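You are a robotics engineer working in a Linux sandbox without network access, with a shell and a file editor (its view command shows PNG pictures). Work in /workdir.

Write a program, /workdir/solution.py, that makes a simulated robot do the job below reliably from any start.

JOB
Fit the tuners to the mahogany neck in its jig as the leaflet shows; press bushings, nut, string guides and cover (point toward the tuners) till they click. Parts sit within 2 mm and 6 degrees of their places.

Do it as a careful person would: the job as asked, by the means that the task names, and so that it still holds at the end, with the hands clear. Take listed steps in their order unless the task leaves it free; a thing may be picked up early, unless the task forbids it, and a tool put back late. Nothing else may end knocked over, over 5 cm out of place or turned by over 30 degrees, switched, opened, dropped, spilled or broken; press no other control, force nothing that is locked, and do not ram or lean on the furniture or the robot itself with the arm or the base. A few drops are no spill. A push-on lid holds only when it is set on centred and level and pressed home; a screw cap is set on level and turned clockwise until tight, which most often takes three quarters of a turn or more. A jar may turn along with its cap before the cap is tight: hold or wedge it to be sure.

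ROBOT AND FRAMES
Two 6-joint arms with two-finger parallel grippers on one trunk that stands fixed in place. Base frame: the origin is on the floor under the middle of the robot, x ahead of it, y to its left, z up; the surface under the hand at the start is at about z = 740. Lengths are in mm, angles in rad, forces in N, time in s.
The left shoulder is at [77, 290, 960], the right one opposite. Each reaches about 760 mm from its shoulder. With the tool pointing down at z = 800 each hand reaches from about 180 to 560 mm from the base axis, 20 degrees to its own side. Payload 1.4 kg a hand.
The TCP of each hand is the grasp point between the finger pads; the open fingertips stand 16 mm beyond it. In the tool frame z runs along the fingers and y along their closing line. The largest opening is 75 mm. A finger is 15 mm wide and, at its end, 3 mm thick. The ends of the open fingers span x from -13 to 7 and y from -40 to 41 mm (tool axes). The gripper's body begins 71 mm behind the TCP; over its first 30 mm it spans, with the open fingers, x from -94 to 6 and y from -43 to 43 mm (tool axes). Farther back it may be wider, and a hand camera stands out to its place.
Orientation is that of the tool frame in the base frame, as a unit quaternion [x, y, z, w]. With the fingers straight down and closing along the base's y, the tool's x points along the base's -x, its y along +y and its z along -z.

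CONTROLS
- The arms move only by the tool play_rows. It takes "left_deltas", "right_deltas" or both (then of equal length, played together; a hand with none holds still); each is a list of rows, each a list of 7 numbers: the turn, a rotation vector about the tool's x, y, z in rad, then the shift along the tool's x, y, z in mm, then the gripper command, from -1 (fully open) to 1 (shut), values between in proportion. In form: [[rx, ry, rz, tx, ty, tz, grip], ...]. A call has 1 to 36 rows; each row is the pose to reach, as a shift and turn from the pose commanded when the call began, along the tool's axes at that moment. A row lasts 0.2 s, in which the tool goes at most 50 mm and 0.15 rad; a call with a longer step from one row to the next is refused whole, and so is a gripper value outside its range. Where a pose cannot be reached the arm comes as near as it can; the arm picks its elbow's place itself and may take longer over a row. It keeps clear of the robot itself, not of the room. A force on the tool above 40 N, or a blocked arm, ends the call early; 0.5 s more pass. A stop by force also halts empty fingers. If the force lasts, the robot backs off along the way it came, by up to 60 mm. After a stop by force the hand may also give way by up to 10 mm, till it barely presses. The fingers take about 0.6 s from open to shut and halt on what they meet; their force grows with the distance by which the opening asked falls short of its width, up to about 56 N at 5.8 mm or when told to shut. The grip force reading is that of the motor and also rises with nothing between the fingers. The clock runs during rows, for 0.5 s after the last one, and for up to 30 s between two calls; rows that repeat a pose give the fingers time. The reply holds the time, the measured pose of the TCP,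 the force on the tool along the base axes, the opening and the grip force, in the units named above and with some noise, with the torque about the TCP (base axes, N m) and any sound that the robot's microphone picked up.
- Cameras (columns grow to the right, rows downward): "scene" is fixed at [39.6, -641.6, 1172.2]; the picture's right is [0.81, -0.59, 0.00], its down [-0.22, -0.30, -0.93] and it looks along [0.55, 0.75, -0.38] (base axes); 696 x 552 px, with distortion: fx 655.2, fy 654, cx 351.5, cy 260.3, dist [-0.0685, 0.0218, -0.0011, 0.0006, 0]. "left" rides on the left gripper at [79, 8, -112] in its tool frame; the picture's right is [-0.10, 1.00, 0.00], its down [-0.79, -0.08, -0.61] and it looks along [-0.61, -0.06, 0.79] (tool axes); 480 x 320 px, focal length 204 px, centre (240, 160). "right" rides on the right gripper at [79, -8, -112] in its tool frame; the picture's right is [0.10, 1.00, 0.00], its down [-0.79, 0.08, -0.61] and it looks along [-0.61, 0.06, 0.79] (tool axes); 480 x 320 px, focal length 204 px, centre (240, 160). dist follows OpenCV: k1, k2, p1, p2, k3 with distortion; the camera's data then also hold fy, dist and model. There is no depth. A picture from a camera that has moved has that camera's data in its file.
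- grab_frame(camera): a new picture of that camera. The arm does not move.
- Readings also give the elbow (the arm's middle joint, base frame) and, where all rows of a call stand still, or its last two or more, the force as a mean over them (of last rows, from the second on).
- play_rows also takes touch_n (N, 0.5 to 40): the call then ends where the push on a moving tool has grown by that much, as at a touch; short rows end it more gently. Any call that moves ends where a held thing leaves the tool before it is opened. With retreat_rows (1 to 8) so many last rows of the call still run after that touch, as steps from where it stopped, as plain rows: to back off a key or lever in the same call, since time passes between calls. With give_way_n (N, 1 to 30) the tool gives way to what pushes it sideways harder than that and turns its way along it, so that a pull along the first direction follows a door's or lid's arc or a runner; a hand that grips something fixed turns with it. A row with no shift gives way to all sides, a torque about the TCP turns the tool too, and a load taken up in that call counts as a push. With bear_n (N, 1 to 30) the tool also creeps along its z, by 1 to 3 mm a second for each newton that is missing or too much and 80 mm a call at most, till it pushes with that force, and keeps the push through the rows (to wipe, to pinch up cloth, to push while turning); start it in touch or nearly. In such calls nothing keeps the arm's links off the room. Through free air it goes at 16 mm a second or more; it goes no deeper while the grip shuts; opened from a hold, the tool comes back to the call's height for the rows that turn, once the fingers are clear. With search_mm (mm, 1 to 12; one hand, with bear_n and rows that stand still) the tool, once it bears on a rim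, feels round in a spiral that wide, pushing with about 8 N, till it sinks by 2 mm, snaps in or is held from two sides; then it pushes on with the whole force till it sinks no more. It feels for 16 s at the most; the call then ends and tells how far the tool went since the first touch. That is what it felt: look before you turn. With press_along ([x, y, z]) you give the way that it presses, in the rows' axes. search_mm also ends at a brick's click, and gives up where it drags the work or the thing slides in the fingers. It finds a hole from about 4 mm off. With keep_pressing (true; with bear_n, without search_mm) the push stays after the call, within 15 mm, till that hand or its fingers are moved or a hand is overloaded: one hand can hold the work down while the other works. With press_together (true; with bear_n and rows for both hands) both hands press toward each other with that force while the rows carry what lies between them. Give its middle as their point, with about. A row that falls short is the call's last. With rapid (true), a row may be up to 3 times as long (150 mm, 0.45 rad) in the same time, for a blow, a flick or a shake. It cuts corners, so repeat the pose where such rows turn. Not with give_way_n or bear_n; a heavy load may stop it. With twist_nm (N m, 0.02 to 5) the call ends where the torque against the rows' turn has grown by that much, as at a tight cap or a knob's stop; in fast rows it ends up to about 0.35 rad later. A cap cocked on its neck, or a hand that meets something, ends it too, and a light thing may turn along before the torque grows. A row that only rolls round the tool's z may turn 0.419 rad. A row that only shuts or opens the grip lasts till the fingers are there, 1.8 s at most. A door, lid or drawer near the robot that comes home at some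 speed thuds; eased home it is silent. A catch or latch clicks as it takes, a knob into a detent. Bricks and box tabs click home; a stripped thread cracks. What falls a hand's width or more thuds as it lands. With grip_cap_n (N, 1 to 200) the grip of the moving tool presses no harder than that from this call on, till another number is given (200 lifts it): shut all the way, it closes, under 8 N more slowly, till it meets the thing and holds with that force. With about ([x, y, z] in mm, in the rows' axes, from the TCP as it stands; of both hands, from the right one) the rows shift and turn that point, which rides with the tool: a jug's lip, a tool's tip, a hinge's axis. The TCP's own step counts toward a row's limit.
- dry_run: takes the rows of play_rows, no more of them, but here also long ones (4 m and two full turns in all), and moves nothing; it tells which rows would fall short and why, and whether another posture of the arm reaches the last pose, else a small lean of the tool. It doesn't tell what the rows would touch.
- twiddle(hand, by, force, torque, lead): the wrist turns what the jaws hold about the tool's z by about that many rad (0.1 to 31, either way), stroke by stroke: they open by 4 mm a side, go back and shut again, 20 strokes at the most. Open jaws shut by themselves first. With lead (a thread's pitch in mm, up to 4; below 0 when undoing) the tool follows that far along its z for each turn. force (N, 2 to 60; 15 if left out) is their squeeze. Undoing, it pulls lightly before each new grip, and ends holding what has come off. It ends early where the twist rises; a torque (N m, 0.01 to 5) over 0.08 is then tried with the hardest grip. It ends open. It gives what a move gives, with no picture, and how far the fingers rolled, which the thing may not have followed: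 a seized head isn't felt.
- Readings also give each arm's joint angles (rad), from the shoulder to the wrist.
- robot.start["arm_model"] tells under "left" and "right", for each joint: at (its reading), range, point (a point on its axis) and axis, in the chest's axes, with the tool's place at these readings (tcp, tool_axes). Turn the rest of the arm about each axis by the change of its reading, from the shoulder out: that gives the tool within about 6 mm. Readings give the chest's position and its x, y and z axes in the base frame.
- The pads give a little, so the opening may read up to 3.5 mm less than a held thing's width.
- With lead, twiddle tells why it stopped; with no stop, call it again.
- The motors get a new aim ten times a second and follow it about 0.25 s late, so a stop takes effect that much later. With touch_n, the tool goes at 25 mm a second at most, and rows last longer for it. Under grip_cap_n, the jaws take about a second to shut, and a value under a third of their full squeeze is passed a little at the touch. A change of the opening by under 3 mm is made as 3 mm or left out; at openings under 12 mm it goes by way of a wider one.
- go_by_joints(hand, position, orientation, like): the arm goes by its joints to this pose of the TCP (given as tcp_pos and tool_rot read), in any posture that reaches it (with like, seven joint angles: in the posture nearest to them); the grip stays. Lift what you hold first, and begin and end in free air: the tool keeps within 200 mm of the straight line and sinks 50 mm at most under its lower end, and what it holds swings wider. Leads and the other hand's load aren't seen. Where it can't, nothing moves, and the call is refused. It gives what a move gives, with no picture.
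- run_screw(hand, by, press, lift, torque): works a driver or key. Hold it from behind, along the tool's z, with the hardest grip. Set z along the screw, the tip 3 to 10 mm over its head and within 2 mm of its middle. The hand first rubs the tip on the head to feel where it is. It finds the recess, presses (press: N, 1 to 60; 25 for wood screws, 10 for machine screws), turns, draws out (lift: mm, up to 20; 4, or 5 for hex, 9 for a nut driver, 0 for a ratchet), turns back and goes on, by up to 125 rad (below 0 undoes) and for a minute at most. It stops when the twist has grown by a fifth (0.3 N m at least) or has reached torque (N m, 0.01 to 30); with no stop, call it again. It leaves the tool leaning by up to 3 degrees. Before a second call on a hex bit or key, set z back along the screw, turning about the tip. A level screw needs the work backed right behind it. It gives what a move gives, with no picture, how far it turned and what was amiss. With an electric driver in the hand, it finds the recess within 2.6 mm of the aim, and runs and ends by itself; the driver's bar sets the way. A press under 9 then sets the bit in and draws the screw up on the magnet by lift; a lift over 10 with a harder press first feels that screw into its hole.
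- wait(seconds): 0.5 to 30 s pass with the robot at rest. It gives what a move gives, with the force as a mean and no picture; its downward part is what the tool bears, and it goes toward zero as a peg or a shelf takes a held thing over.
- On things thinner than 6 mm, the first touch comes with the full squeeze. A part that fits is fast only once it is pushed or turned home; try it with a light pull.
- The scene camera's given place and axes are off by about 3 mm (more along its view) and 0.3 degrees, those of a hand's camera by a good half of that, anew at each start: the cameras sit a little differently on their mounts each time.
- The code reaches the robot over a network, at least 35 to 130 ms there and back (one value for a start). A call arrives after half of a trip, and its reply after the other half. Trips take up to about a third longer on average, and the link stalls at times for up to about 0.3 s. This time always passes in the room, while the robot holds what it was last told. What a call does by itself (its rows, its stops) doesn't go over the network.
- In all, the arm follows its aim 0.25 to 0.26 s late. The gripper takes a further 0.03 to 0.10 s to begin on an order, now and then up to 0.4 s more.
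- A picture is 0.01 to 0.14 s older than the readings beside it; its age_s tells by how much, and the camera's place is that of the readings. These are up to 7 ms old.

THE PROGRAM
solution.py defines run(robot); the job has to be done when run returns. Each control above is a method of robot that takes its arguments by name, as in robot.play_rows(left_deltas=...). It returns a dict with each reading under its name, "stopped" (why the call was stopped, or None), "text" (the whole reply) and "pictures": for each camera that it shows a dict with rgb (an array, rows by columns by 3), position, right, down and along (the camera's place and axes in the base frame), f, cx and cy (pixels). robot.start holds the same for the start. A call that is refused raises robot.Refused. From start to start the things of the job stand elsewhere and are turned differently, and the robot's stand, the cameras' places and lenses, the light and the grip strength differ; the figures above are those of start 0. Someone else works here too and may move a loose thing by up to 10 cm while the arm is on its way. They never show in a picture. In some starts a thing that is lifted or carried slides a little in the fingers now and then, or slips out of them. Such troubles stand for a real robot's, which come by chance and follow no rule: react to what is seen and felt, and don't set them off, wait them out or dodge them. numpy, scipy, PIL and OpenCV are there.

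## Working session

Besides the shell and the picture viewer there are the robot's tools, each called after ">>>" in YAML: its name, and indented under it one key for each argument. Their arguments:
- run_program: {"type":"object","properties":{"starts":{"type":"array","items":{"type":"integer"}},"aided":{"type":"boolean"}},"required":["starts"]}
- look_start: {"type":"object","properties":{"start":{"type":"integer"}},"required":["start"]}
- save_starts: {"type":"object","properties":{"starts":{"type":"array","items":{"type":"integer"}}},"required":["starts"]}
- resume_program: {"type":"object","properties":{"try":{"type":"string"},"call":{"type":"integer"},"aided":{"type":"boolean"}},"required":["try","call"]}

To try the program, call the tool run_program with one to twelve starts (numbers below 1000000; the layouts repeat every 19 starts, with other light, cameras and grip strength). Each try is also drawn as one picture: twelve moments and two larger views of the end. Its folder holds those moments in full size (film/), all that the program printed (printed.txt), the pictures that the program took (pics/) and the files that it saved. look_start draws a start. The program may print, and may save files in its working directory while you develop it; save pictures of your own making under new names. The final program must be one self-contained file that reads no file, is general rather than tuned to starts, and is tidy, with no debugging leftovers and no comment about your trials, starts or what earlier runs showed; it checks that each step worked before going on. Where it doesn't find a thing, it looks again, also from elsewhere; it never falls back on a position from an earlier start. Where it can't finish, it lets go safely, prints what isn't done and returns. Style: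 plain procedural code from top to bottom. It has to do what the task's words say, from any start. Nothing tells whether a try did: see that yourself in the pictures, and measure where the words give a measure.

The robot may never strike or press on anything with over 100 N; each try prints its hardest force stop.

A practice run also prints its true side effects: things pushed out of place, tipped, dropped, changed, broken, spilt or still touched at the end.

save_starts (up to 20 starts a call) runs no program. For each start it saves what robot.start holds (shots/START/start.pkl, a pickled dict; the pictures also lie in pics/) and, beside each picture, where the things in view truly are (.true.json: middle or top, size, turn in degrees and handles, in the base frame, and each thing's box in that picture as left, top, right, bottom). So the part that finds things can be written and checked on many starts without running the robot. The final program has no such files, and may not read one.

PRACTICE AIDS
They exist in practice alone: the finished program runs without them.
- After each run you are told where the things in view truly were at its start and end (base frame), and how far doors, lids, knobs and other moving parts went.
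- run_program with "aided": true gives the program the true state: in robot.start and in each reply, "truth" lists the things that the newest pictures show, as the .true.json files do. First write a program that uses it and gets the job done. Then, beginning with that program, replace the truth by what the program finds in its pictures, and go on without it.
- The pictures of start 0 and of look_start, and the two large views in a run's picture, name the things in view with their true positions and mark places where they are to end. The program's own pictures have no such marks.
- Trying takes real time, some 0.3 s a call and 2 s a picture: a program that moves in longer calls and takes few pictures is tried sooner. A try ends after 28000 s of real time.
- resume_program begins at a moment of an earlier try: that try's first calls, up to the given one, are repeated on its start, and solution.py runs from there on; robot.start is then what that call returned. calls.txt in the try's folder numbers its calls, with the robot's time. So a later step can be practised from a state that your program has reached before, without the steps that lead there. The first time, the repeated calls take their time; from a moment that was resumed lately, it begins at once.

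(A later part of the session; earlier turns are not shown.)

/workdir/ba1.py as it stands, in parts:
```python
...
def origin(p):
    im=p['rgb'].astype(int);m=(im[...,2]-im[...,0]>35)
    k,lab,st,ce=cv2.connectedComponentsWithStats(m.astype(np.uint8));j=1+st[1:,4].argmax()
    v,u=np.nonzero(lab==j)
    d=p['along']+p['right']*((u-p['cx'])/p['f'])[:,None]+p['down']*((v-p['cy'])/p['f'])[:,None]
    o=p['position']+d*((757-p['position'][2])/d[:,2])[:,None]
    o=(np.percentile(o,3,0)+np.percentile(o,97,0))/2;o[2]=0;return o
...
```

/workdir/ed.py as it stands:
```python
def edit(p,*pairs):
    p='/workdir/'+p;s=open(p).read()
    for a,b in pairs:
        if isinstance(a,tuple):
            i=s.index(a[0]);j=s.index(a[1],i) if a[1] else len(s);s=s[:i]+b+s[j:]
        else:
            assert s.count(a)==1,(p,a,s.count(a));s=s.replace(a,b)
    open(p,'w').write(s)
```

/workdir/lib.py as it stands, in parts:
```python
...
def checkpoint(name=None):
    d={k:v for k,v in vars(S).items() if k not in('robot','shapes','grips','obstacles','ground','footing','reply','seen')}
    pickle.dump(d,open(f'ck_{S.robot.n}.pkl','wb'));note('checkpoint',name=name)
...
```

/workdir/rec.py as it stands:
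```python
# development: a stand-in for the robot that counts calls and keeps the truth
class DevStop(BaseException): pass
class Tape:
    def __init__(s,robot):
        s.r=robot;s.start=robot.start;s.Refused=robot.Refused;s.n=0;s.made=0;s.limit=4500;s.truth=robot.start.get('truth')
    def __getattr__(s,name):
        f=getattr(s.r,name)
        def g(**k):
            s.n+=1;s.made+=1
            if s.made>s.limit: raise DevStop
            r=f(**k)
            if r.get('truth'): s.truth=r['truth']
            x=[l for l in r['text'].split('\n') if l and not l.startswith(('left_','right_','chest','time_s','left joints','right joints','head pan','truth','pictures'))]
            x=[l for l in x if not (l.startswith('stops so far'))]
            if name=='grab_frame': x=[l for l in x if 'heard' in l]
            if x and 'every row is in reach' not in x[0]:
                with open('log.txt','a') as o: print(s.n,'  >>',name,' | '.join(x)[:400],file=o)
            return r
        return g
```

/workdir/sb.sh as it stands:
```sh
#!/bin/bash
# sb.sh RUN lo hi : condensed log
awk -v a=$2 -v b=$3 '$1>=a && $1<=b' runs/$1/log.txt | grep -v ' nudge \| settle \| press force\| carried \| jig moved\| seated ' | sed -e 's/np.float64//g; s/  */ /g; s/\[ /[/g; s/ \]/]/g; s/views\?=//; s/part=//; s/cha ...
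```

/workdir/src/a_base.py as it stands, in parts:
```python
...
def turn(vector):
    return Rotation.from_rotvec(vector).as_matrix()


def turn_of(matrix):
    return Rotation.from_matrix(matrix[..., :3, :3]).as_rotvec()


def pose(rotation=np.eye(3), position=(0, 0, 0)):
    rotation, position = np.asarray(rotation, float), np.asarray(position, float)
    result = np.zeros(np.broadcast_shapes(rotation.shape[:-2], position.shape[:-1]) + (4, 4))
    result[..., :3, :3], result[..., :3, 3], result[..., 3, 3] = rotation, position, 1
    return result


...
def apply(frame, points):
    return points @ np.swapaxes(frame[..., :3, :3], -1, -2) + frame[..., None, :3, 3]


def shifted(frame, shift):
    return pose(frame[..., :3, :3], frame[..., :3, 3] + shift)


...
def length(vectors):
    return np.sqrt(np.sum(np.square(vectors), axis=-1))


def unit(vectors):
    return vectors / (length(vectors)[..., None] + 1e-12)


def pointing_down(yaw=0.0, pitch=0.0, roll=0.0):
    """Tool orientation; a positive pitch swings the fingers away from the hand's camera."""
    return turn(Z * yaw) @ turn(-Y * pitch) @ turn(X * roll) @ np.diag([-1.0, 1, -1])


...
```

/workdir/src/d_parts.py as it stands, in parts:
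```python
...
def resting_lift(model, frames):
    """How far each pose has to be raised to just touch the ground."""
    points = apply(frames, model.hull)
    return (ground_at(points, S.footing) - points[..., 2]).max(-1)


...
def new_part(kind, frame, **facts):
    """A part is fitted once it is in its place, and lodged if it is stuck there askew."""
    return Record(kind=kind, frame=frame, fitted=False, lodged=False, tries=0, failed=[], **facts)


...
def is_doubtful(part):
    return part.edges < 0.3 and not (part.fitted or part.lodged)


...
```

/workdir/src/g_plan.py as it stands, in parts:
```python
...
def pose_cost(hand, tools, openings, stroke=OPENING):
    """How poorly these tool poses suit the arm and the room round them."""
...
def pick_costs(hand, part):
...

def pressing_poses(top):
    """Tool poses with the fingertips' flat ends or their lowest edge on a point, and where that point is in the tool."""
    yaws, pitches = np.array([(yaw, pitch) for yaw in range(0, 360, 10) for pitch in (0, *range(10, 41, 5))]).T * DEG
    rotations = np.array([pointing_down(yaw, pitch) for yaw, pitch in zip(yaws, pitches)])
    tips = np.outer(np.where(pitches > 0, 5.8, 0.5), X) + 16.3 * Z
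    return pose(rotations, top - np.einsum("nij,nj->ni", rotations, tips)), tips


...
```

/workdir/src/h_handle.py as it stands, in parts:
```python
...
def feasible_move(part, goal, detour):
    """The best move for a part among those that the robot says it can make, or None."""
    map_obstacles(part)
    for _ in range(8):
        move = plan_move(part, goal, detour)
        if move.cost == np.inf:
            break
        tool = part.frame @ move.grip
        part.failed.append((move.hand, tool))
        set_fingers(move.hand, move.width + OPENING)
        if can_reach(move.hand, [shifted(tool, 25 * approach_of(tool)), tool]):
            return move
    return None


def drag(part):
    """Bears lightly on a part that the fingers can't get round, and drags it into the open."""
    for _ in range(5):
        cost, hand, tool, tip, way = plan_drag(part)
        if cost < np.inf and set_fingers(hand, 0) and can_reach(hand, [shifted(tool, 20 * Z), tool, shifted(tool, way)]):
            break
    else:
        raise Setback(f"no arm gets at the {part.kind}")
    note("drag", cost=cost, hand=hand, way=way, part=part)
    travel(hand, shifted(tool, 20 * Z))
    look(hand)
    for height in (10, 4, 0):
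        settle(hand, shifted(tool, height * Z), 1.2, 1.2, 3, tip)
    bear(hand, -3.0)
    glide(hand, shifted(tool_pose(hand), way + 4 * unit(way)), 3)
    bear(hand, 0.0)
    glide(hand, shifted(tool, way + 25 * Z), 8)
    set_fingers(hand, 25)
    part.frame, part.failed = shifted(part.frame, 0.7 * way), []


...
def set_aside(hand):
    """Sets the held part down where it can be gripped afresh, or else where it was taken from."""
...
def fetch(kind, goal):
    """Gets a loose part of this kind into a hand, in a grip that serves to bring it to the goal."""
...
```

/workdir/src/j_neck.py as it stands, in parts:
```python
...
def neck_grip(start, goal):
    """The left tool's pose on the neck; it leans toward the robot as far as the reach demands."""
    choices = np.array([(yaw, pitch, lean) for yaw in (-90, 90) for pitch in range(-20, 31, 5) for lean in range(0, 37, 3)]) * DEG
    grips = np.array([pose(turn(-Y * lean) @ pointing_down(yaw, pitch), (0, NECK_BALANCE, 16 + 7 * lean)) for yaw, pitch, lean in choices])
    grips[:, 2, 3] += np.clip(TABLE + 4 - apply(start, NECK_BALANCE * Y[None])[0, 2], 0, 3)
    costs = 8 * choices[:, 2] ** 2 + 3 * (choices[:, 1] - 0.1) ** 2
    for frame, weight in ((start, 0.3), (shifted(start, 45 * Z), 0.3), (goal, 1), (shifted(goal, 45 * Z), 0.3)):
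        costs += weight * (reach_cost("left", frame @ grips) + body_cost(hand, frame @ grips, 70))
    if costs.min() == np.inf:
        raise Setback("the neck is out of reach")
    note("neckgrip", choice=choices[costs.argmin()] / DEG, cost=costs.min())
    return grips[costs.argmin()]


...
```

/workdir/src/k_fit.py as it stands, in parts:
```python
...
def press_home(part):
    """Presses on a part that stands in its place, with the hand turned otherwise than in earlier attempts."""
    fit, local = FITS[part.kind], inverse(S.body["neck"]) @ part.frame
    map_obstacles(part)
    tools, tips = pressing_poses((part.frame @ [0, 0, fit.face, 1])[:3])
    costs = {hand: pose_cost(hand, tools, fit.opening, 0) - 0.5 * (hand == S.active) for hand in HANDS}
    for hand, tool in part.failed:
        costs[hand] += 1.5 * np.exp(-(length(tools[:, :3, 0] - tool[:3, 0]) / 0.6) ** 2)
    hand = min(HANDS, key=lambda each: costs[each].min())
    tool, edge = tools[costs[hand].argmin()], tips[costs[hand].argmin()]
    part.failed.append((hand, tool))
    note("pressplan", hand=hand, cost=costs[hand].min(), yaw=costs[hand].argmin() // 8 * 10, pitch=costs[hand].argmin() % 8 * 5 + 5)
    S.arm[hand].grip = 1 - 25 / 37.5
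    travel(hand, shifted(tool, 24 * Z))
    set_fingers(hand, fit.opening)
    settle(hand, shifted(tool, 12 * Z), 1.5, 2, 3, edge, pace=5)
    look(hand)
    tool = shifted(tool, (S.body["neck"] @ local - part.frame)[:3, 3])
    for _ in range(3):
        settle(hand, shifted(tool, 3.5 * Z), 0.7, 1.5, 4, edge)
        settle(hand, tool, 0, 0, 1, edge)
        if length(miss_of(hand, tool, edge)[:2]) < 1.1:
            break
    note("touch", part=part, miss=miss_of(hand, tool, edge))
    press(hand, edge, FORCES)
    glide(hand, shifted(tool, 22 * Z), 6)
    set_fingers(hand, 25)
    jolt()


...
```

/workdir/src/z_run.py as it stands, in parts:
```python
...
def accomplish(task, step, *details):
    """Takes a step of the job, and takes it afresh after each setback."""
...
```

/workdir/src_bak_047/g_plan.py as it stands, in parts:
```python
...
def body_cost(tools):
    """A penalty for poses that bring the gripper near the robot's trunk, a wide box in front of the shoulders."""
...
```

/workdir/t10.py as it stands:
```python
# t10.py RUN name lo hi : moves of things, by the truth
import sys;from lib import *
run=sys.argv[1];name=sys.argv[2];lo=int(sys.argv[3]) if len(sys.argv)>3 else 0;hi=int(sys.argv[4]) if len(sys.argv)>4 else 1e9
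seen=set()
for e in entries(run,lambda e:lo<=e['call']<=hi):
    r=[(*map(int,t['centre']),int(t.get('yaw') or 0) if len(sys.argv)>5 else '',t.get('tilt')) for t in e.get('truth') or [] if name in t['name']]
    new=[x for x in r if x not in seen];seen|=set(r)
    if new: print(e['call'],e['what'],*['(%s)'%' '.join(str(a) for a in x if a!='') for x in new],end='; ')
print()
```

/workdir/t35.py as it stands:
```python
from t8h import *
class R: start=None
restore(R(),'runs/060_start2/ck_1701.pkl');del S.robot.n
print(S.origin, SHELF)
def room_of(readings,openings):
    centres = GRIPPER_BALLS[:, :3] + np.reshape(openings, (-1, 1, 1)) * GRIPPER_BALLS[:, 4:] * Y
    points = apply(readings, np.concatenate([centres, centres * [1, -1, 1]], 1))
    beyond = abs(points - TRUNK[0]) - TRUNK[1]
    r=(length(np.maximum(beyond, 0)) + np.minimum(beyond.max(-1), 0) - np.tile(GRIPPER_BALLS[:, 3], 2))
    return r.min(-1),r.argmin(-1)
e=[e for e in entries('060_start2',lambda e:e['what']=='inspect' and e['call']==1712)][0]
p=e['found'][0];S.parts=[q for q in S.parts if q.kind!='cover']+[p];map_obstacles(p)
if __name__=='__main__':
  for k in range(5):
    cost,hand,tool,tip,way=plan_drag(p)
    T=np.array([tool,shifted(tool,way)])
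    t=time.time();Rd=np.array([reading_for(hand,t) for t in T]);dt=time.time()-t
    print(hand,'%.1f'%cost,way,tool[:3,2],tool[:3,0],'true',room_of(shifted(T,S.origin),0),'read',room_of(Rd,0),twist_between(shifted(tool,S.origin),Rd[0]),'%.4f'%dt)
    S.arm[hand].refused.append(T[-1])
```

```bash
cd /workdir && grep -n "FINGER_SECTIONS =" -A3 src/*.py | cut -c1-220; python - <<'E'
from ed import edit
edit('src/j_neck.py',('body_cost(hand, frame @ grips, 70)','body_cost("left", frame @ grips, 70)'))
edit('src/g_plan.py',(("def pressing_poses(top):",None),'''def pressing_poses(top, pitches):
    """Tool poses with the fingertips' flat ends or their lowest edge on a point, and where that point is in the tool."""
    yaws, pitches = np.array([(yaw, pitch) for yaw in range(0, 360, 10) for pitch in pitches]).T * DEG
    rotations = np.array([pointing_down(yaw, pitch) for yaw, pitch in zip(yaws, pitches)])
    tips = np.outer(0.5 + 5.3 * np.sign(pitches), X) + 16.3 * Z
    return pose(rotations, top - np.einsum("nij,nj->ni", rotations, tips)), tips


def plan_drag(part):
    """Chooses how to drag a part to where the fingers have more room, as (cost, hand, tool, its touching point, way)."""
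    def awkwardness(way):
        there = new_part(part.kind, shifted(part.frame, way))
        return min(40, *(pick_costs(hand, there).min() for hand in HANDS)) + max(215 - hub[0] - way[0] - S.origin[0], 0) / 4

    model, plans = S.shapes[part.kind], [(np.inf, None, None, None, None)]
    skin, hub = apply(part.frame, model.skin[:, :3]), apply(part.frame, np.array([model.weight], float))[0]
    tools, tips = pressing_poses(skin[np.argmax(skin[:, 2] - 0.3 * length(skin[:, :2] - hub[:2]))], (-25, -15, 0, 15, 25, 35))
    heading = np.arange(0, 360, 30) * DEG + turn_of(S.body["strip"])[2]
    for way in (turn(np.outer(heading, Z))[:, None, :, 0] * np.array([12, 22, 36, 70, 120, 170])[:, None]).reshape(-1, 3):
        course = np.outer([0.15, 0.3, 0.5, 0.75, 1], way)
        if resting_lift(model, shifted(part.frame, course)).max() < 2 and hub[0] + way[0] > TABLE_FRONT + 20 and -330 < hub[1] + way[1] < 540:
            later = (awkwardness(0.7 * way) + awkwardness(way)) / 2 + length(way) / 25
            for hand in HANDS:
                costs = later + 2 * np.mean([pose_cost(hand, shifted(tools, share * way), 0, 0) for share in (0, 0.5, 1)], 0)
                plans.append((costs.min(), hand, tools[costs.argmin()], tips[costs.argmin()], way))
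    return min(plans, key=lambda plan: plan[0])
'''))
edit('src/k_fit.py',("pressing_poses((part.frame @ [0, 0, fit.face, 1])[:3])","pressing_poses((part.frame @ [0, 0, fit.face, 1])[:3], (0, *range(10, 41, 5)))"))
edit('src/h_handle.py',("    for _ in range(5):\n        cost, hand","    for _ in range(8):\n        cost, hand"),("    for _ in range(8):\n        move = plan_move","    for _ in range(12):\n        move = plan_move"),
 ("    part.frame, part.failed = shifted(part.frame, 0.7 * way), []","    part.frame, part.failed = shifted(part.frame, way - 3 * unit(way)), []"))
E
python t35.py
```

```text
src/b_views.py:11:FINGER_SECTIONS = np.array([[16, -5, 6, 2.8], [0, -17, 6, 5.5], [-11, -28, 6, 7.4], [-30, -50, 6, 15],
src/b_views.py-12-                            [-45, -80, 6, 21], [-60, -94, 6, 24], [-72, -94, 6, 24]])
src/b_views.py-13-GRIPPER_BODY = np.array([[135, 222], [200, 216], [280, 216], [345, 222], [385, 240], [385, 320], [95, 320], [95, 240]])
src/b_views.py-14-SHELF = np.array([160.0, 456, 842])  # the front left corner of a shelf on the trunk, in the base frame
[ 351.89 -169.67    0.  ] [160. 456. 842.]
left 13.0 [ -0.01 120.     0.  ] [-0.26  0.   -0.97] [-0.97  0.    0.26] true (array([25.15, 25.14]), array([5, 5])) read (array([16.83, 15.94]), array([12, 12])) [ 0.04  0.02  0.01 -8.77  4.46 -0.93] 0.0028
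left 15.9 [-10.39  -6.     0.  ] [-0.42  0.   -0.91] [-0.91  0.    0.42] true (array([33.12, 22.75]), array([5, 5])) read (array([24.36, 14.08]), array([12, 12])) [ 0.05  0.02  0.   -9.26  4.17  0.45] 0.0031
right 17.0 [ -6.   -10.39   0.  ] [-0.32  0.27 -0.91] [-0.69  0.58  0.42] true (array([20.77, 14.8 ]), array([5, 5])) read (array([17.13, 11.17]), array([5, 5])) [-0.04  0.07 -0.02 -4.85 -7.67  1.18] 0.0030
left 17.5 [ -0.01 120.     0.  ] [-0.32 -0.27 -0.91] [-0.69 -0.58  0.42] true (array([20.77, 20.76]), array([12, 12])) read (array([12.01, 11.4 ]), array([12, 12])) [ 0.04  0.04  0.01 -9.75  2.95 -2.3 ] 0.0032
left 17.6 [ -0.01 120.     0.  ] [-0.32  0.27 -0.91] [-0.69  0.58  0.42] true (array([20.77, 20.76]), array([5, 5])) read (array([13.12, 12.93]), array([5, 5])) [ 0.04  0.    0.   -7.72  5.17  2.35] 0.0028
```

```bash
cd /workdir && cat mk.py; python mk.py - <<'E'
import os
n=int(os.getcwd().split('start')[-1])
try:
    accomplish(*STEPS[0]); S.done=1; checkpoint('survey')
    print('parts', {k:sum(p.kind==k and not is_doubtful(p) for p in S.parts) for k in S.shapes})
    if n%19==2:
        accomplish("cover", lambda: set_aside(fetch("cover", pose(position=(0,74,780))))); print('cover ok')
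    elif n%19==11:
        for x,y in POSTS:
            if x>0: accomplish("a tuner", seat_tuner, x, y)
        print('tuners ok')
except Defeat: print('defeat')
E
cat solution.py
```

```text
# mk.py CHECKPOINT|- 'body' : writes an experiment as solution.py
import sys,textwrap
ck=sys.argv[1];body=sys.stdin.read()
open('/workdir/solution.py','w').write('''import os;os.environ['OMP_NUM_THREADS']='1';os.environ['OPENBLAS_NUM_THREADS']='1'
import sys;sys.path.insert(0,'/workdir')
from lib import *
from rec import Tape,DevStop
def run(robot):
    robot=Tape(robot);t0=time.time()
    try:
        %s
%s
    except (Setback,DevStop) as e: print('STOP',repr(e))
    finally: savelog();print(robot.n,'%%.0fs'%%(time.time()-t0))
'''%("begin(robot)" if ck=='-' else "restore(robot,'/workdir/runs/%s.pkl')"%ck,textwrap.indent(body,' '*8)))
import os;os.environ['OMP_NUM_THREADS']='1';os.environ['OPENBLAS_NUM_THREADS']='1'
import sys;sys.path.insert(0,'/workdir')
from lib import *
from rec import Tape,DevStop
def run(robot):
    robot=Tape(robot);t0=time.time()
    try:
        begin(robot)
        import os
        n=int(os.getcwd().split('start')[-1])
        try:
            accomplish(*STEPS[0]); S.done=1; checkpoint('survey')
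            print('parts', {k:sum(p.kind==k and not is_doubtful(p) for p in S.parts) for k in S.shapes})
            if n%19==2:
                accomplish("cover", lambda: set_aside(fetch("cover", pose(position=(0,74,780))))); print('cover ok')
            elif n%19==11:
                for x,y in POSTS:
                    if x>0: accomplish("a tuner", seat_tuner, x, y)
                print('tuners ok')
        except Defeat: print('defeat')

    except (Setback,DevStop) as e: print('STOP',repr(e))
    finally: savelog();print(robot.n,'%.0fs'%(time.time()-t0))
```

>>> run_program:
  starts: [2,21,40,11,30,17,36,15]
  aided: true

```text
start 2: the program ran to its end; ended at 1512 s after 1090 calls; force stops 0; side effects: none; picture: runs/062_start2/film.png
truly, at the start (base frame, mm): mahogany neck middle [483.0, 54.0, 777.0], turned -89.0 degrees; bass side tuner middle [189.0, -406.0, 761.0], turned 96.0 degrees; bass side tuner middle [268.0, -287.0, 767.0], turned -23.0 degrees; bass side tuner middle [509.0, -311.0, 758.0], turned -26.0 degrees; treble side tuner middle [252.0, -386.0, 767.0], turned -178.0 degrees; treble side tuner middle [345.0, -394.0, 767.0], turned 90.0 degrees; treble side tuner middle [463.0, -431.0, 767.0], turned -159.0 degrees; tuner bushing middle [246.0, 16.0, 744.0], turned -74.0 degrees; tuner bushing middle [247.0, -118.0, 744.0], turned 151.0 degrees; tuner bushing middle [229.0, 106.0, 753.0], turned 141.0 degrees; tuner bushing middle [182.0, -117.0, 746.0], turned 107.0 degrees; tuner bushing middle [212.0, -167.0, 753.0], turned -90.0 degrees; tuner bushing middle [179.0, -181.0, 744.0], turned -90.0 degrees; bone nut middle [214.0, 244.0, 751.0], turned 86.0 degrees; truss rod cover middle [176.0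, 192.0, 746.0], turned -119.0 degrees; string guide middle [243.0, 180.0, 744.0], turned 127.0 degrees
truly, at the end (base frame, mm): mahogany neck middle [483.0, 54.0, 777.0], turned -89.0 degrees; bass side tuner middle [178.0, -349.0, 758.0], turned 112.0 degrees; bass side tuner middle [268.0, -287.0, 767.0], turned -23.0 degrees; bass side tuner middle [509.0, -311.0, 758.0], turned -26.0 degrees; treble side tuner middle [252.0, -386.0, 767.0], turned -178.0 degrees; treble side tuner middle [345.0, -394.0, 767.0], turned 90.0 degrees; treble side tuner middle [463.0, -431.0, 767.0], turned -159.0 degrees; tuner bushing middle [179.0, -181.0, 744.0], turned -90.0 degrees; tuner board middle [345.0, -355.0, 744.0], turned -90.0 degrees
parts {'far tuner': 3, 'near tuner': 3, 'bushing': 5, 'guide': 0, 'nut': 1, 'cover': 1}
cover: the cover isn't where it was put
cover: no arm gets at the cover
cover: no arm gets at the cover
cover: no arm gets at the cover
cover: no arm gets at the cover
cover: no arm gets at the cover
cover: no arm gets at the cover
cover: no arm gets at the cover
cover: no arm gets at the cover
cover: no arm gets at the cover
cover: no camera gets near
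cover: no arm gets at the cover
cover: no arm gets at the cover
cover: no arm gets at the cover
defeat
1090 1448s

start 21: the program ran to its end; ended at 1994 s after 1370 calls; force stops 0; side effects: none; picture: runs/062_start21/film.png
truly, at the start (base frame, mm): mahogany neck middle [483.0, 54.0, 777.0], turned -89.0 degrees; bass side tuner middle [189.0, -406.0, 761.0], turned 96.0 degrees; bass side tuner middle [268.0, -287.0, 767.0], turned -23.0 degrees; bass side tuner middle [509.0, -311.0, 758.0], turned -26.0 degrees; treble side tuner middle [252.0, -386.0, 767.0], turned -178.0 degrees; treble side tuner middle [345.0, -394.0, 767.0], turned 90.0 degrees; treble side tuner middle [463.0, -431.0, 767.0], turned -159.0 degrees; tuner bushing middle [246.0, 16.0, 744.0], turned -74.0 degrees; tuner bushing middle [247.0, -118.0, 744.0], turned 151.0 degrees; tuner bushing middle [229.0, 106.0, 753.0], turned 141.0 degrees; tuner bushing middle [182.0, -117.0, 746.0], turned 107.0 degrees; tuner bushing middle [212.0, -167.0, 753.0], turned -90.0 degrees; tuner bushing middle [179.0, -181.0, 744.0], turned -90.0 degrees; bone nut middle [214.0, 244.0, 751.0], turned 86.0 degrees; truss rod cover middle [176.0, 192.0, 746.0], turned -119.0 degrees; string guide middle [243.0, 180.0, 744.0], turned 127.0 degrees
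truly, at the end (base frame, mm): mahogany neck middle [483.0, 54.0, 777.0], turned -89.0 degrees; bass side tuner middle [189.0, -406.0, 761.0], turned 96.0 degrees; bass side tuner middle [268.0, -287.0, 767.0], turned -23.0 degrees; bass side tuner middle [509.0, -311.0, 758.0], turned -26.0 degrees; treble side tuner middle [252.0, -386.0, 767.0], turned -178.0 degrees; treble side tuner middle [345.0, -394.0, 767.0], turned 90.0 degrees; treble side tuner middle [463.0, -431.0, 767.0], turned -159.0 degrees; tuner bushing middle [246.0, 16.0, 744.0], turned -74.0 degrees; tuner bushing middle [231.0, 100.0, 753.0], turned 141.0 degrees; bone nut middle [217.0, 241.0, 751.0], turned -92.0 degrees; string guide middle [244.0, 180.0, 744.0], turned 127.0 degrees; string guide middle [244.0, 64.0, 744.0], turned -90.0 degrees; tuner board middle [345.0, -355.0, 744.0], turned -90.0 degrees
parts {'far tuner': 3, 'near tuner': 3, 'bushing': 5, 'guide': 0, 'nut': 1, 'cover': 1}
cover: the cover isn't where it was put
cover: the cover isn't where it was put
cover: no camera gets near
cover: no arm gets at the cover
cover: no arm gets at the cover
cover: no arm gets at the cover
cover: no arm gets at the cover
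cover: no arm gets at the cover
cover: no arm gets at the cover
cover: no arm gets at the cover
cover: no arm gets at the cover
cover: no arm gets at the cover
cover: no arm gets at the cover
cover: no arm gets at the cover
defeat
1370 1841s

start 40: the program ran to its end; ended at 1362 s after 882 calls; force stops 0; side effects: none; picture: runs/062_start40/film.png
truly, at the start (base frame, mm): mahogany neck middle [483.0, 54.0, 777.0], turned -89.0 degrees; bass side tuner middle [189.0, -406.0, 761.0], turned 96.0 degrees; bass side tuner middle [268.0, -287.0, 767.0], turned -23.0 degrees; bass side tuner middle [509.0, -311.0, 758.0], turned -26.0 degrees; treble side tuner middle [252.0, -386.0, 767.0], turned -178.0 degrees; treble side tuner middle [345.0, -394.0, 767.0], turned 90.0 degrees; treble side tuner middle [463.0, -431.0, 767.0], turned -159.0 degrees; tuner bushing middle [246.0, 16.0, 744.0], turned -74.0 degrees; tuner bushing middle [247.0, -118.0, 744.0], turned 151.0 degrees; tuner bushing middle [229.0, 106.0, 753.0], turned 141.0 degrees; tuner bushing middle [182.0, -117.0, 746.0], turned 107.0 degrees; tuner bushing middle [212.0, -167.0, 753.0], turned -90.0 degrees; tuner bushing middle [179.0, -181.0, 744.0], turned -90.0 degrees; bone nut middle [214.0, 244.0, 751.0], turned 86.0 degrees; truss rod cover middle [176.0, 192.0, 746.0], turned -119.0 degrees; string guide middle [243.0, 180.0, 744.0], turned 127.0 degrees
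truly, at the end (base frame, mm): mahogany neck middle [483.0, 54.0, 777.0], turned -89.0 degrees; bass side tuner middle [189.0, -406.0, 761.0], turned 96.0 degrees; bass side tuner middle [268.0, -287.0, 767.0], turned -23.0 degrees; bass side tuner middle [509.0, -311.0, 758.0], turned -26.0 degrees; treble side tuner middle [252.0, -386.0, 767.0], turned -178.0 degrees; treble side tuner middle [345.0, -394.0, 767.0], turned 90.0 degrees; treble side tuner middle [463.0, -431.0, 767.0], turned -159.0 degrees; tuner bushing middle [246.0, 16.0, 744.0], turned -74.0 degrees; tuner bushing middle [247.0, -118.0, 744.0], turned 151.0 degrees; tuner bushing middle [231.0, 110.0, 753.0], turned 140.0 degrees; tuner bushing middle [183.0, -117.0, 746.0], turned 114.0 degrees; tuner bushing middle [212.0, -163.0, 753.0], turned -90.0 degrees; tuner bushing middle [179.0, -181.0, 744.0], turned -90.0 degrees; bone nut middle [219.0, 269.0, 751.0], turned 62.0 degrees; truss rod cover middle [340.0, -468.0, 745.0], turned -105.0 degrees; string guide middle [244.0, 180.0, 744.0], turned 126.0 degrees
parts {'far tuner': 3, 'near tuner': 3, 'bushing': 5, 'guide': 0, 'nut': 1, 'cover': 1}
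cover: the cover isn't where it was put
cover: no arm gets at the cover
cover: no arm gets at the cover
cover: no arm gets at the cover
cover: no arm gets at the cover
cover: no arm gets at the cover
cover: the cover isn't where it was put
cover ok
882 1300s

start 11: the program ran to its end; ended at 2166 s after 1367 calls; force stops 0; side effects: none; picture: runs/062_start11/film.png
truly, at the start (base frame, mm): mahogany neck middle [663.0, 280.0, 777.0], turned -91.0 degrees; bass side tuner middle [455.0, -77.0, 768.0], turned -142.0 degrees; bass side tuner middle [699.0, -176.0, 762.0], turned -53.0 degrees; bass side tuner middle [690.0, -73.0, 762.0], turned 129.0 degrees; treble side tuner middle [394.0, -169.0, 762.0], turned 158.0 degrees; treble side tuner middle [602.0, -187.0, 767.0], turned 72.0 degrees; treble side tuner middle [495.0, -251.0, 762.0], turned -173.0 degrees; tuner bushing middle [443.0, 77.0, 747.0], turned 66.0 degrees; tuner bushing middle [413.0, 179.0, 753.0], turned -90.0 degrees; tuner bushing middle [431.0, -17.0, 753.0], turned -40.0 degrees; tuner bushing middle [421.0, 298.0, 753.0], turned 178.0 degrees; tuner bushing middle [379.0, -5.0, 744.0], turned 31.0 degrees; tuner bushing middle [380.0, 63.0, 744.0], turned -142.0 degrees; bone nut middle [463.0, 392.0, 742.0], turned 126.0 degrees; truss rod cover middle [396.0, 352.0, 754.0], turned 79.0 degrees; string guide middle [451.0, 226.0, 748.0], turned -22.0 degrees
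truly, at the end (base frame, mm): mahogany neck middle [663.0, 280.0, 777.0], turned -91.0 degrees; bass side tuner middle [582.0, -9.0, 777.0], turned -89.0 degrees; bass side tuner middle [582.0, 31.0, 777.0], turned -90.0 degrees; bass side tuner middle [711.0, -112.0, 758.0], turned 98.0 degrees; treble side tuner middle [394.0, -169.0, 762.0], turned 159.0 degrees; treble side tuner middle [602.0, -187.0, 767.0], turned 72.0 degrees; treble side tuner middle [495.0, -251.0, 762.0], turned -173.0 degrees; tuner bushing middle [443.0, 77.0, 747.0], turned 66.0 degrees; tuner bushing middle [413.0, 179.0, 753.0], turned -90.0 degrees; tuner bushing middle [431.0, -17.0, 753.0], turned -40.0 degrees; tuner bushing middle [421.0, 298.0, 753.0], turned 178.0 degrees; tuner bushing middle [379.0, -5.0, 744.0], turned 31.0 degrees; tuner bushing middle [380.0, 63.0, 744.0], turned -142.0 degrees; bone nut middle [463.0, 392.0, 742.0], turned 126.0 degrees; truss rod cover middle [396.0, 352.0, 754.0], turned 79.0 degrees; string guide middle [451.0, 226.0, 748.0], turned -22.0 degrees
parts {'far tuner': 1, 'near tuner': 3, 'bushing': 5, 'guide': 1, 'nut': 1, 'cover': 1}
a tuner: no arm gets at the far tuner
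a tuner: no arm gets at the far tuner
a tuner: no arm gets at the far tuner
a tuner: no arm gets at the far tuner
a tuner: no arm gets at the far tuner
a tuner: no arm gets at the far tuner
a tuner: no arm gets at the far tuner
a tuner: the far tuner won't go into its place
a tuner: no arm gets at the far tuner
a tuner: no arm gets at the far tuner
a tuner: no arm gets at the far tuner
a tuner: no arm gets at the far tuner
a tuner: no arm gets at the far tuner
a tuner: no arm gets at the far tuner
a tuner: no arm gets at the far tuner
a tuner: no arm gets at the far tuner
a tuner: no arm gets at the far tuner
a tuner: no arm gets at the far tuner
a tuner: no arm gets at the far tuner
a tuner: no arm gets at the far tuner
a tuner: the left hand was stopped
a tuner: no arm gets at the far tuner
defeat
1367 1734s

start 30: the program ran to its end; ended at 818 s after 605 calls; force stops 0; side effects: none; picture: runs/062_start30/film.png
truly, at the start (base frame, mm): mahogany neck middle [663.0, 280.0, 777.0], turned -91.0 degrees; bass side tuner middle [455.0, -77.0, 768.0], turned -142.0 degrees; bass side tuner middle [699.0, -177.0, 762.0], turned -53.0 degrees; bass side tuner middle [690.0, -73.0, 762.0], turned 129.0 degrees; treble side tuner middle [394.0, -170.0, 762.0], turned 158.0 degrees; treble side tuner middle [602.0, -188.0, 767.0], turned 72.0 degrees; treble side tuner middle [495.0, -252.0, 762.0], turned -173.0 degrees; tuner bushing middle [443.0, 77.0, 747.0], turned 66.0 degrees; tuner bushing middle [413.0, 179.0, 753.0], turned -90.0 degrees; tuner bushing middle [431.0, -17.0, 753.0], turned -40.0 degrees; tuner bushing middle [421.0, 298.0, 753.0], turned 178.0 degrees; tuner bushing middle [379.0, -5.0, 744.0], turned 31.0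 degrees; tuner bushing middle [380.0, 63.0, 744.0], turned -143.0 degrees; bone nut middle [463.0, 392.0, 742.0], turned 126.0 degrees; truss rod cover middle [397.0, 352.0, 754.0], turned 79.0 degrees; string guide middle [452.0, 226.0, 748.0], turned -22.0 degrees
truly, at the end (base frame, mm): mahogany neck middle [663.0, 280.0, 777.0], turned -91.0 degrees; bass side tuner middle [578.0, -9.0, 777.0], turned -90.0 degrees; bass side tuner middle [578.0, 31.0, 777.0], turned -91.0 degrees; bass side tuner middle [578.0, 71.0, 777.0], turned -90.0 degrees; treble side tuner middle [394.0, -170.0, 762.0], turned 159.0 degrees; treble side tuner middle [602.0, -188.0, 767.0], turned 72.0 degrees; treble side tuner middle [495.0, -252.0, 762.0], turned -173.0 degrees; tuner bushing middle [443.0, 77.0, 747.0], turned 66.0 degrees; tuner bushing middle [413.0, 179.0, 753.0], turned -90.0 degrees; tuner bushing middle [431.0, -17.0, 753.0], turned -40.0 degrees; tuner bushing middle [421.0, 298.0, 753.0], turned 178.0 degrees; tuner bushing middle [379.0, -5.0, 744.0], turned 31.0 degrees; tuner bushing middle [380.0, 63.0, 744.0], turned -143.0 degrees; bone nut middle [463.0, 392.0, 742.0], turned 126.0 degrees; truss rod cover middle [397.0, 352.0, 754.0], turned 79.0 degrees; string guide middle [392.0, 307.0, 753.0], turned 127.0 degrees
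parts {'far tuner': 2, 'near tuner': 3, 'bushing': 5, 'guide': 1, 'nut': 1, 'cover': 1}
a tuner: the far tuner won't go into its place
a tuner: no arm gets at the far tuner
tuners ok
605 797s

start 17: the program ran to its end; ended at 81 s after 83 calls; force stops 0; side effects: none; picture: runs/062_start17/film.png
truly, at the start (base frame, mm): mahogany neck middle [559.0, 180.0, 777.0], turned -91.0 degrees; bass side tuner middle [374.0, -231.0, 767.0], turned -157.0 degrees; bass side tuner middle [472.0, -278.0, 767.0], turned 7.0 degrees; bass side tuner middle [614.0, -215.0, 758.0], turned -48.0 degrees; treble side tuner middle [327.0, -366.0, 753.0], turned 75.0 degrees; treble side tuner middle [417.0, -313.0, 767.0], turned -178.0 degrees; treble side tuner middle [591.0, -283.0, 762.0], turned -45.0 degrees; tuner bushing middle [296.0, 135.0, 753.0], turned -125.0 degrees; tuner bushing middle [346.0, 216.0, 744.0], turned -10.0 degrees; tuner bushing middle [327.0, 12.0, 753.0], turned -87.0 degrees; tuner bushing middle [321.0, 76.0, 753.0], turned -39.0 degrees; tuner bushing middle [293.0, -150.0, 744.0], turned 24.0 degrees; tuner bushing middle [301.0, -41.0, 753.0], turned 164.0 degrees; bone nut middle [281.0, 372.0, 749.0], turned 180.0 degrees; truss rod cover middle [294.0, 225.0, 754.0], turned -87.0 degrees; string guide middle [351.0, 105.0, 748.0], turned -4.0 degrees
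truly, at the end (base frame, mm): mahogany neck middle [559.0, 180.0, 777.0], turned -91.0 degrees; bass side tuner middle [374.0, -231.0, 767.0], turned -157.0 degrees; bass side tuner middle [472.0, -278.0, 767.0], turned 7.0 degrees; bass side tuner middle [614.0, -215.0, 758.0], turned -48.0 degrees; treble side tuner middle [327.0, -366.0, 753.0], turned 75.0 degrees; treble side tuner middle [417.0, -313.0, 767.0], turned -178.0 degrees; treble side tuner middle [591.0, -283.0, 762.0], turned -45.0 degrees; tuner bushing middle [327.0, 12.0, 753.0], turned -87.0 degrees; tuner bushing middle [321.0, 76.0, 753.0], turned -39.0 degrees; tuner bushing middle [293.0, -150.0, 744.0], turned 24.0 degrees; tuner bushing middle [301.0, -41.0, 753.0], turned 164.0 degrees; bone nut middle [281.0, 372.0, 749.0], turned 180.0 degrees; truss rod cover middle [294.0, 225.0, 754.0], turned -87.0 degrees; string guide middle [351.0, 105.0, 748.0], turned -4.0 degrees; string guide middle [265.0, 113.0, 744.0], turned 5.0 degrees; fittings board middle [312.0, 120.0, 748.0], turned -90.0 degrees
parts {'far tuner': 3, 'near tuner': 2, 'bushing': 5, 'guide': 1, 'nut': 1, 'cover': 1}
83 241s

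start 36: the program ran to its end; ended at 78 s after 83 calls; force stops 0; side effects: none; picture: runs/062_start36/film.png
truly, at the start (base frame, mm): mahogany neck middle [559.0, 180.0, 777.0], turned -91.0 degrees; bass side tuner middle [374.0, -231.0, 767.0], turned -157.0 degrees; bass side tuner middle [471.0, -278.0, 767.0], turned 7.0 degrees; bass side tuner middle [614.0, -216.0, 758.0], turned -48.0 degrees; treble side tuner middle [327.0, -366.0, 753.0], turned 75.0 degrees; treble side tuner middle [417.0, -313.0, 767.0], turned -178.0 degrees; treble side tuner middle [591.0, -284.0, 762.0], turned -45.0 degrees; tuner bushing middle [296.0, 135.0, 753.0], turned -125.0 degrees; tuner bushing middle [346.0, 216.0, 744.0], turned -10.0 degrees; tuner bushing middle [327.0, 12.0, 753.0], turned -87.0 degrees; tuner bushing middle [321.0, 76.0, 753.0], turned -39.0 degrees; tuner bushing middle [293.0, -150.0, 744.0], turned 24.0 degrees; tuner bushing middle [301.0, -41.0, 753.0], turned 163.0 degrees; bone nut middle [282.0, 372.0, 749.0], turned 180.0 degrees; truss rod cover middle [294.0, 225.0, 754.0], turned -87.0 degrees; string guide middle [351.0, 105.0, 748.0], turned -4.0 degrees
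truly, at the end (base frame, mm): mahogany neck middle [559.0, 180.0, 777.0], turned -91.0 degrees; bass side tuner middle [374.0, -231.0, 767.0], turned -157.0 degrees; bass side tuner middle [471.0, -278.0, 767.0], turned 7.0 degrees; bass side tuner middle [614.0, -216.0, 758.0], turned -48.0 degrees; treble side tuner middle [327.0, -366.0, 753.0], turned 75.0 degrees; treble side tuner middle [417.0, -313.0, 767.0], turned -178.0 degrees; treble side tuner middle [591.0, -284.0, 762.0], turned -45.0 degrees; tuner bushing middle [327.0, 12.0, 753.0], turned -87.0 degrees; tuner bushing middle [321.0, 76.0, 753.0], turned -39.0 degrees; tuner bushing middle [293.0, -150.0, 744.0], turned 24.0 degrees; tuner bushing middle [301.0, -41.0, 753.0], turned 163.0 degrees; string guide middle [351.0, 105.0, 748.0], turned -4.0 degrees; fittings board middle [312.0, 120.0, 748.0], turned -90.0 degrees; neck jig middle [442.0, 171.0, 755.0], turned -90.0 degrees; tuner board middle [445.0, -255.0, 744.0], turned -90.0 degrees; neck cradle middle [559.0, 180.0, 752.0], turned -91.0 degrees
parts {'far tuner': 3, 'near tuner': 2, 'bushing': 6, 'guide': 1, 'nut': 1, 'cover': 1}
83 241s

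start 15: the program ran to its end; ended at 83 s after 86 calls; force stops 0; side effects: none; picture: runs/062_start15/film.png
truly, at the start (base frame, mm): mahogany neck middle [513.0, 46.0, 777.0], turned -89.0 degrees; bass side tuner middle [317.0, -320.0, 767.0], turned -92.0 degrees; bass side tuner middle [401.0, -283.0, 767.0], turned 81.0 degrees; bass side tuner middle [440.0, -346.0, 767.0], turned -152.0 degrees; treble side tuner middle [319.0, -390.0, 767.0], turned -130.0 degrees; treble side tuner middle [416.0, -436.0, 767.0], turned -139.0 degrees; treble side tuner middle [492.0, -423.0, 767.0], turned 143.0 degrees; tuner bushing middle [253.0, 147.0, 753.0], turned -3.0 degrees; tuner bushing middle [230.0, -42.0, 744.0], turned -52.0 degrees; tuner bushing middle [264.0, 17.0, 753.0], turned 9.0 degrees; tuner bushing middle [280.0, -183.0, 753.0], turned 16.0 degrees; tuner bushing middle [297.0, -96.0, 744.0], turned -36.0 degrees; tuner bushing middle [227.0, -251.0, 744.0], turned 110.0 degrees; bone nut middle [296.0, 144.0, 749.0], turned 0.0 degrees; truss rod cover middle [262.0, 189.0, 754.0], turned -90.0 degrees; string guide middle [267.0, 89.0, 753.0], turned 84.0 degrees
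truly, at the end (base frame, mm): mahogany neck middle [513.0, 46.0, 777.0], turned -89.0 degrees; bass side tuner middle [317.0, -320.0, 767.0], turned -92.0 degrees; bass side tuner middle [401.0, -283.0, 767.0], turned 81.0 degrees; bass side tuner middle [440.0, -346.0, 767.0], turned -152.0 degrees; treble side tuner middle [319.0, -390.0, 767.0], turned -130.0 degrees; treble side tuner middle [416.0, -436.0, 767.0], turned -139.0 degrees; treble side tuner middle [492.0, -423.0, 767.0], turned 143.0 degrees; tuner bushing middle [253.0, 147.0, 753.0], turned -3.0 degrees; tuner bushing middle [230.0, -42.0, 744.0], turned -52.0 degrees; tuner bushing middle [280.0, -183.0, 753.0], turned 16.0 degrees; tuner bushing middle [297.0, -96.0, 744.0], turned -36.0 degrees; tuner bushing middle [227.0, -251.0, 744.0], turned 110.0 degrees; fittings board middle [262.0, 20.0, 748.0], turned -90.0 degrees; neck jig middle [392.0, 71.0, 755.0], turned -90.0 degrees; tuner board middle [404.0, -360.0, 744.0], turned -92.0 degrees; neck cradle middle [513.0, 46.0, 752.0], turned -89.0 degrees
parts {'far tuner': 3, 'near tuner': 3, 'bushing': 6, 'guide': 0, 'nut': 1, 'cover': 1}
86 222s
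```

```bash
cd /workdir; for s in 2 21 40; do echo == $s; ./sb.sh 062_start$s 87 330 175 | grep -v "measure\|dry_run" | cut -c1-175 | head -22; python t10.py 062_start$s cover 0 4000 y; done
```

```text
== 2
98 inspect m208/0,m89/0 <cover [-163.1 360.7 743.8] t31 c0.80 e0.44> found=<cover [-164.6 360. 741.5] t21 c0.77 e0.42>
122 plan move=None
127 drag cost=13.39 hand=left way=[0. 120. 0.] <cover [-164.6 360. 741.5] t21 c0.77 e0.42>
143 >> play_rows left hand out of reach, approached as far as the arm can: row 2 (row 2: the arm would meet the robot's body; short by 5.0 mm and 0.0 rad)
146 >> play_rows left hand out of reach, approached as far as the arm can: row 1 (row 1: the arm would meet the robot's body; short by 19.0 mm and 0.017 rad)
156 inspect m70/0,m36/0 <cover [-164.6 477. 741.5] t21 c0.77 e0.42> found=<nut [-127.3 482.5 741.] t9 c0.71 e0.42>
156 slots lead=-0.03
188 slots lead=-0.10
188 setback the cover isn't where it was put
218 recount m227/23,m258/74,m195/93,m130/54 found=<far tuner [-197.7 358. 740.] t0 c0.86 e0.13>,<far tuner [-193.1 432.7 740.] t0 c0.93 e0.13>,<far tuner [-193.1 529.3 740.] t
229 inspect m217/65,m376/82 <far tuner [-82.5 -131.6 749.1] t0 c0.87 e0.54> found=<far tuner [-82.8 -131.6 749.4] t0 c0.80 e0.51>
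239 inspect m310/174,m85/0 <far tuner [158.8 -156.2 740.3] t0 c0.81 e0.33> found=<far tuner [158.2 -155.4 740.1] t0 c0.93 e0.48>
249 inspect m225/9,m195/22 <near tuner [-93.6 -203.8 749.3] t0 c0.87 e0.50> found=<near tuner [-93.2 -203.6 749.2] t0 c0.85 e0.48>
259 inspect m231/93,m236/19 <near tuner [18.6 -224. 749.2] t0 c0.83 e0.55> found=<near tuner [18. -223.5 749.2] t0 c0.84 e0.50>
268 inspect m204/39,m50/0 <far tuner [-134.5 -241. 747.8] t14 c0.89 e0.48> found=<far tuner [-149.1 -179.6 740.] t0 c0.83 e0.41>
276 inspect m201/148,m53/0 <near tuner [113.8 -250.7 749.1] t0 c0.66 e0.41> found=<near tuner [113.2 -250.2 749.2] t0 c0.87 e0.51>
286 inspect m17/0,m0/0 <far tuner [-197.7 358. 740.] t0 c0.86 e0.13> found=<cover [-183.9 378.7 739.8] t0 c0.78 e0.42>
312 plan move=None
328 setback no arm gets at the cover
86 survey (176 192 746 -119 40); 156 inspect (160 209 745 -102 0); 
== 21
98 inspect m186/0,m86/0 <cover [-162.9 360.1 742.4] t41 c0.81 e0.63> found=<cover [-162.8 359.3 742.5] t41 c0.77 e0.60>
98 plan move=None
103 drag cost=13.94 hand=left way=[0. 120. 0.] <cover [-162.8 359.3 742.5] t41 c0.77 e0.60>
117 >> play_rows left hand out of reach, approached as far as the arm can: row 2 (row 2: the arm would meet the robot's body; short by 6.0 mm and 0.0 rad)
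120 >> play_rows left hand out of reach, approached as far as the arm can: row 1 (row 1: the arm would meet the robot's body; short by 19.0 mm and 0.017 rad)
130 inspect m164/2,m45/0 <cover [-162.8 476.3 742.5] t41 c0.77 e0.60> found=
130 setback the cover isn't where it was put
161 recount m345/27,m212/50,m194/96,m170/51 found=<cover [-170.2 363.6 740.] t0 c0.96 e0.80>,<nut [-51.1 328.2 756.3] t90 c0.84 e0.16>,<far tuner [-189.9 420.7 740.] t0 c0.99 
173 inspect m239/6,m72/0 <cover [-170.2 363.6 740.] t0 c0.96 e0.80> found=
195 recount m208/66,m376/96,m260/54,m363/38 found=<cover [-170.2 364.4 740.2] t0 c0.97 e0.67>,<far tuner [-193. 288.3 740.] t0 c0.96 e0.14>,<far tuner [-193.1 241.1 740.] t0 c
208 inspect m247/18,m67/0 <cover [-170.2 364.4 740.2] t0 c0.97 e0.67> found=<cover [-169.8 364.2 740.4] t0 c0.50 e0.47>
235 plan move=None
251 drag cost=38.35 hand=right way=[-0. -170. 0.] <cover [-169.8 364.2 740.4] t0 c0.50 e0.47>
271 >> play_rows right hand out of reach, approached as far as the arm can: row 1 (row 1: the arm would meet the robot's body; short by 18.0 mm and 0.0 rad)
280 inspect m100/2,m88/0 <cover [-169.8 197.2 740.4] t0 c0.50 e0.47> found=
280 setback the cover isn't where it was put
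314 recount m324/91,m132/68,m193/67,m314/82 found=<nut [38.9 196.4 754.] t0 c0.19 e0.29>,<guide [-98.7 224. 744.7] t77 c0.73 e0.22>
324 inspect m190/32,m365/75 <far tuner [-82.5 -131.3 749.3] t0 c0.89 e0.53> found=<far tuner [-82.9 -131.6 749.4] t0 c0.80 e0.47>
86 survey (176 192 746 -119 40); 130 inspect (172 196 745 -110 0); 280 inspect (163 183 745 -109 0); 
== 40
98 inspect m201/0,m92/0 <cover [-163.1 359.8 743.] t38 c0.88 e0.46> found=<cover [-163. 359.1 742.2] t40 c0.68 e0.58>
98 plan move=None
103 drag cost=14.18 hand=left way=[-0. 120. 0.] <cover [-163. 359.1 742.2] t40 c0.68 e0.58>
116 >> play_rows left hand out of reach, approached as far as the arm can: row 3 (row 3: the arm would meet the robot's body; short by 11.0 mm and 0.017 rad)
119 >> play_rows left hand out of reach, approached as far as the arm can: row 1 (row 1: the arm would meet the robot's body; short by 18.0 mm and 0.0 rad)
132 inspect m39/0,m139/42 <cover [-163. 476.1 742.2] t40 c0.68 e0.58> found=<nut [-135.3 432.3 751.9] t90 c0.52 e0.39>
132 slots lead=0.10
140 >> play_rows left hand out of reach, approached as far as the arm can: row 1 (row 1: the arm would meet the robot's body; short by 6.0 mm and 0.052 rad)
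141 >> play_rows left hand out of reach, approached as far as the arm can: row 2 (row 2: the arm would meet the robot's body; short by 2.0 mm and 0.087 rad)
142 >> play_rows left hand out of reach, approached as far as the arm can: row 1 (row 1: the arm would meet the robot's body; short by 4.0 mm and 0.105 rad)
160 slots lead=0.06
160 setback the cover isn't where it was put
191 recount m311/23,m287/73,m197/93,m157/49 found=<cover [-176. 371.3 740.] t0 c0.93 e0.58>,<far tuner [-192.7 432.9 740.] t0 c0.91 e0.14>,<far tuner [-194. 521. 740.] t0 c0.8
203 inspect m106/23,m104/0 <cover [-176. 371.3 740.] t0 c0.93 e0.58> found=
225 recount m215/61,m372/102,m269/62,m321/15 found=<cover [-176.1 370.5 740.2] t2 c0.92 e0.64>,<far tuner [-192.7 430.2 740.] t0 c0.93 e0.16>,<far tuner [-192.8 455.8 740.] t0
237 inspect m116/33,m98/0 <cover [-176.1 370.5 740.2] t2 c0.92 e0.64> found=
259 recount m217/62,m381/102,m277/59,m325/16 found=<cover [-176.2 370.6 740.] t0 c0.93 e0.64>,<far tuner [-193.2 433.2 740.] t0 c0.93 e0.13>,<guide [-104.6 352.9 741.5] t73 c0
271 inspect m115/31,m101/0 <cover [-176.2 370.6 740.] t0 c0.93 e0.64> found=
293 recount m211/58,m381/101,m273/65,m335/16 found=<far tuner [-192.3 433.8 740.] t0 c0.96 e0.15>,<guide [-104.4 353.1 741.6] t73 c0.67 e0.24>,<guide [-98.2 223.9 741.5] t73 c
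304 inspect m225/44,m380/85 <far tuner [-82.5 -131.5 749.2] t0 c0.89 e0.53> found=<far tuner [-82.8 -131.6 749.3] t0 c0.81 e0.48>
314 inspect m310/161,m87/0 <far tuner [159. -156.3 740.1] t0 c0.89 e0.43> found=<far tuner [158.6 -155.5 740.4] t0 c0.94 e0.47>
324 inspect m248/5,m213/40 <near tuner [-93.7 -203.8 749.3] t0 c0.90 e0.53> found=<near tuner [-93.4 -203.6 749.3] t0 c0.86 e0.47>
86 survey (176 192 746 -119 40); 132 inspect (168 203 745 -84 0); 769 inspect (168 97 745 -87 0); 870 shut (169 96 745 -87 1); 877 held (341 -469 757 -106 7); 880 aside (340 -467 745 -105 6); 
```

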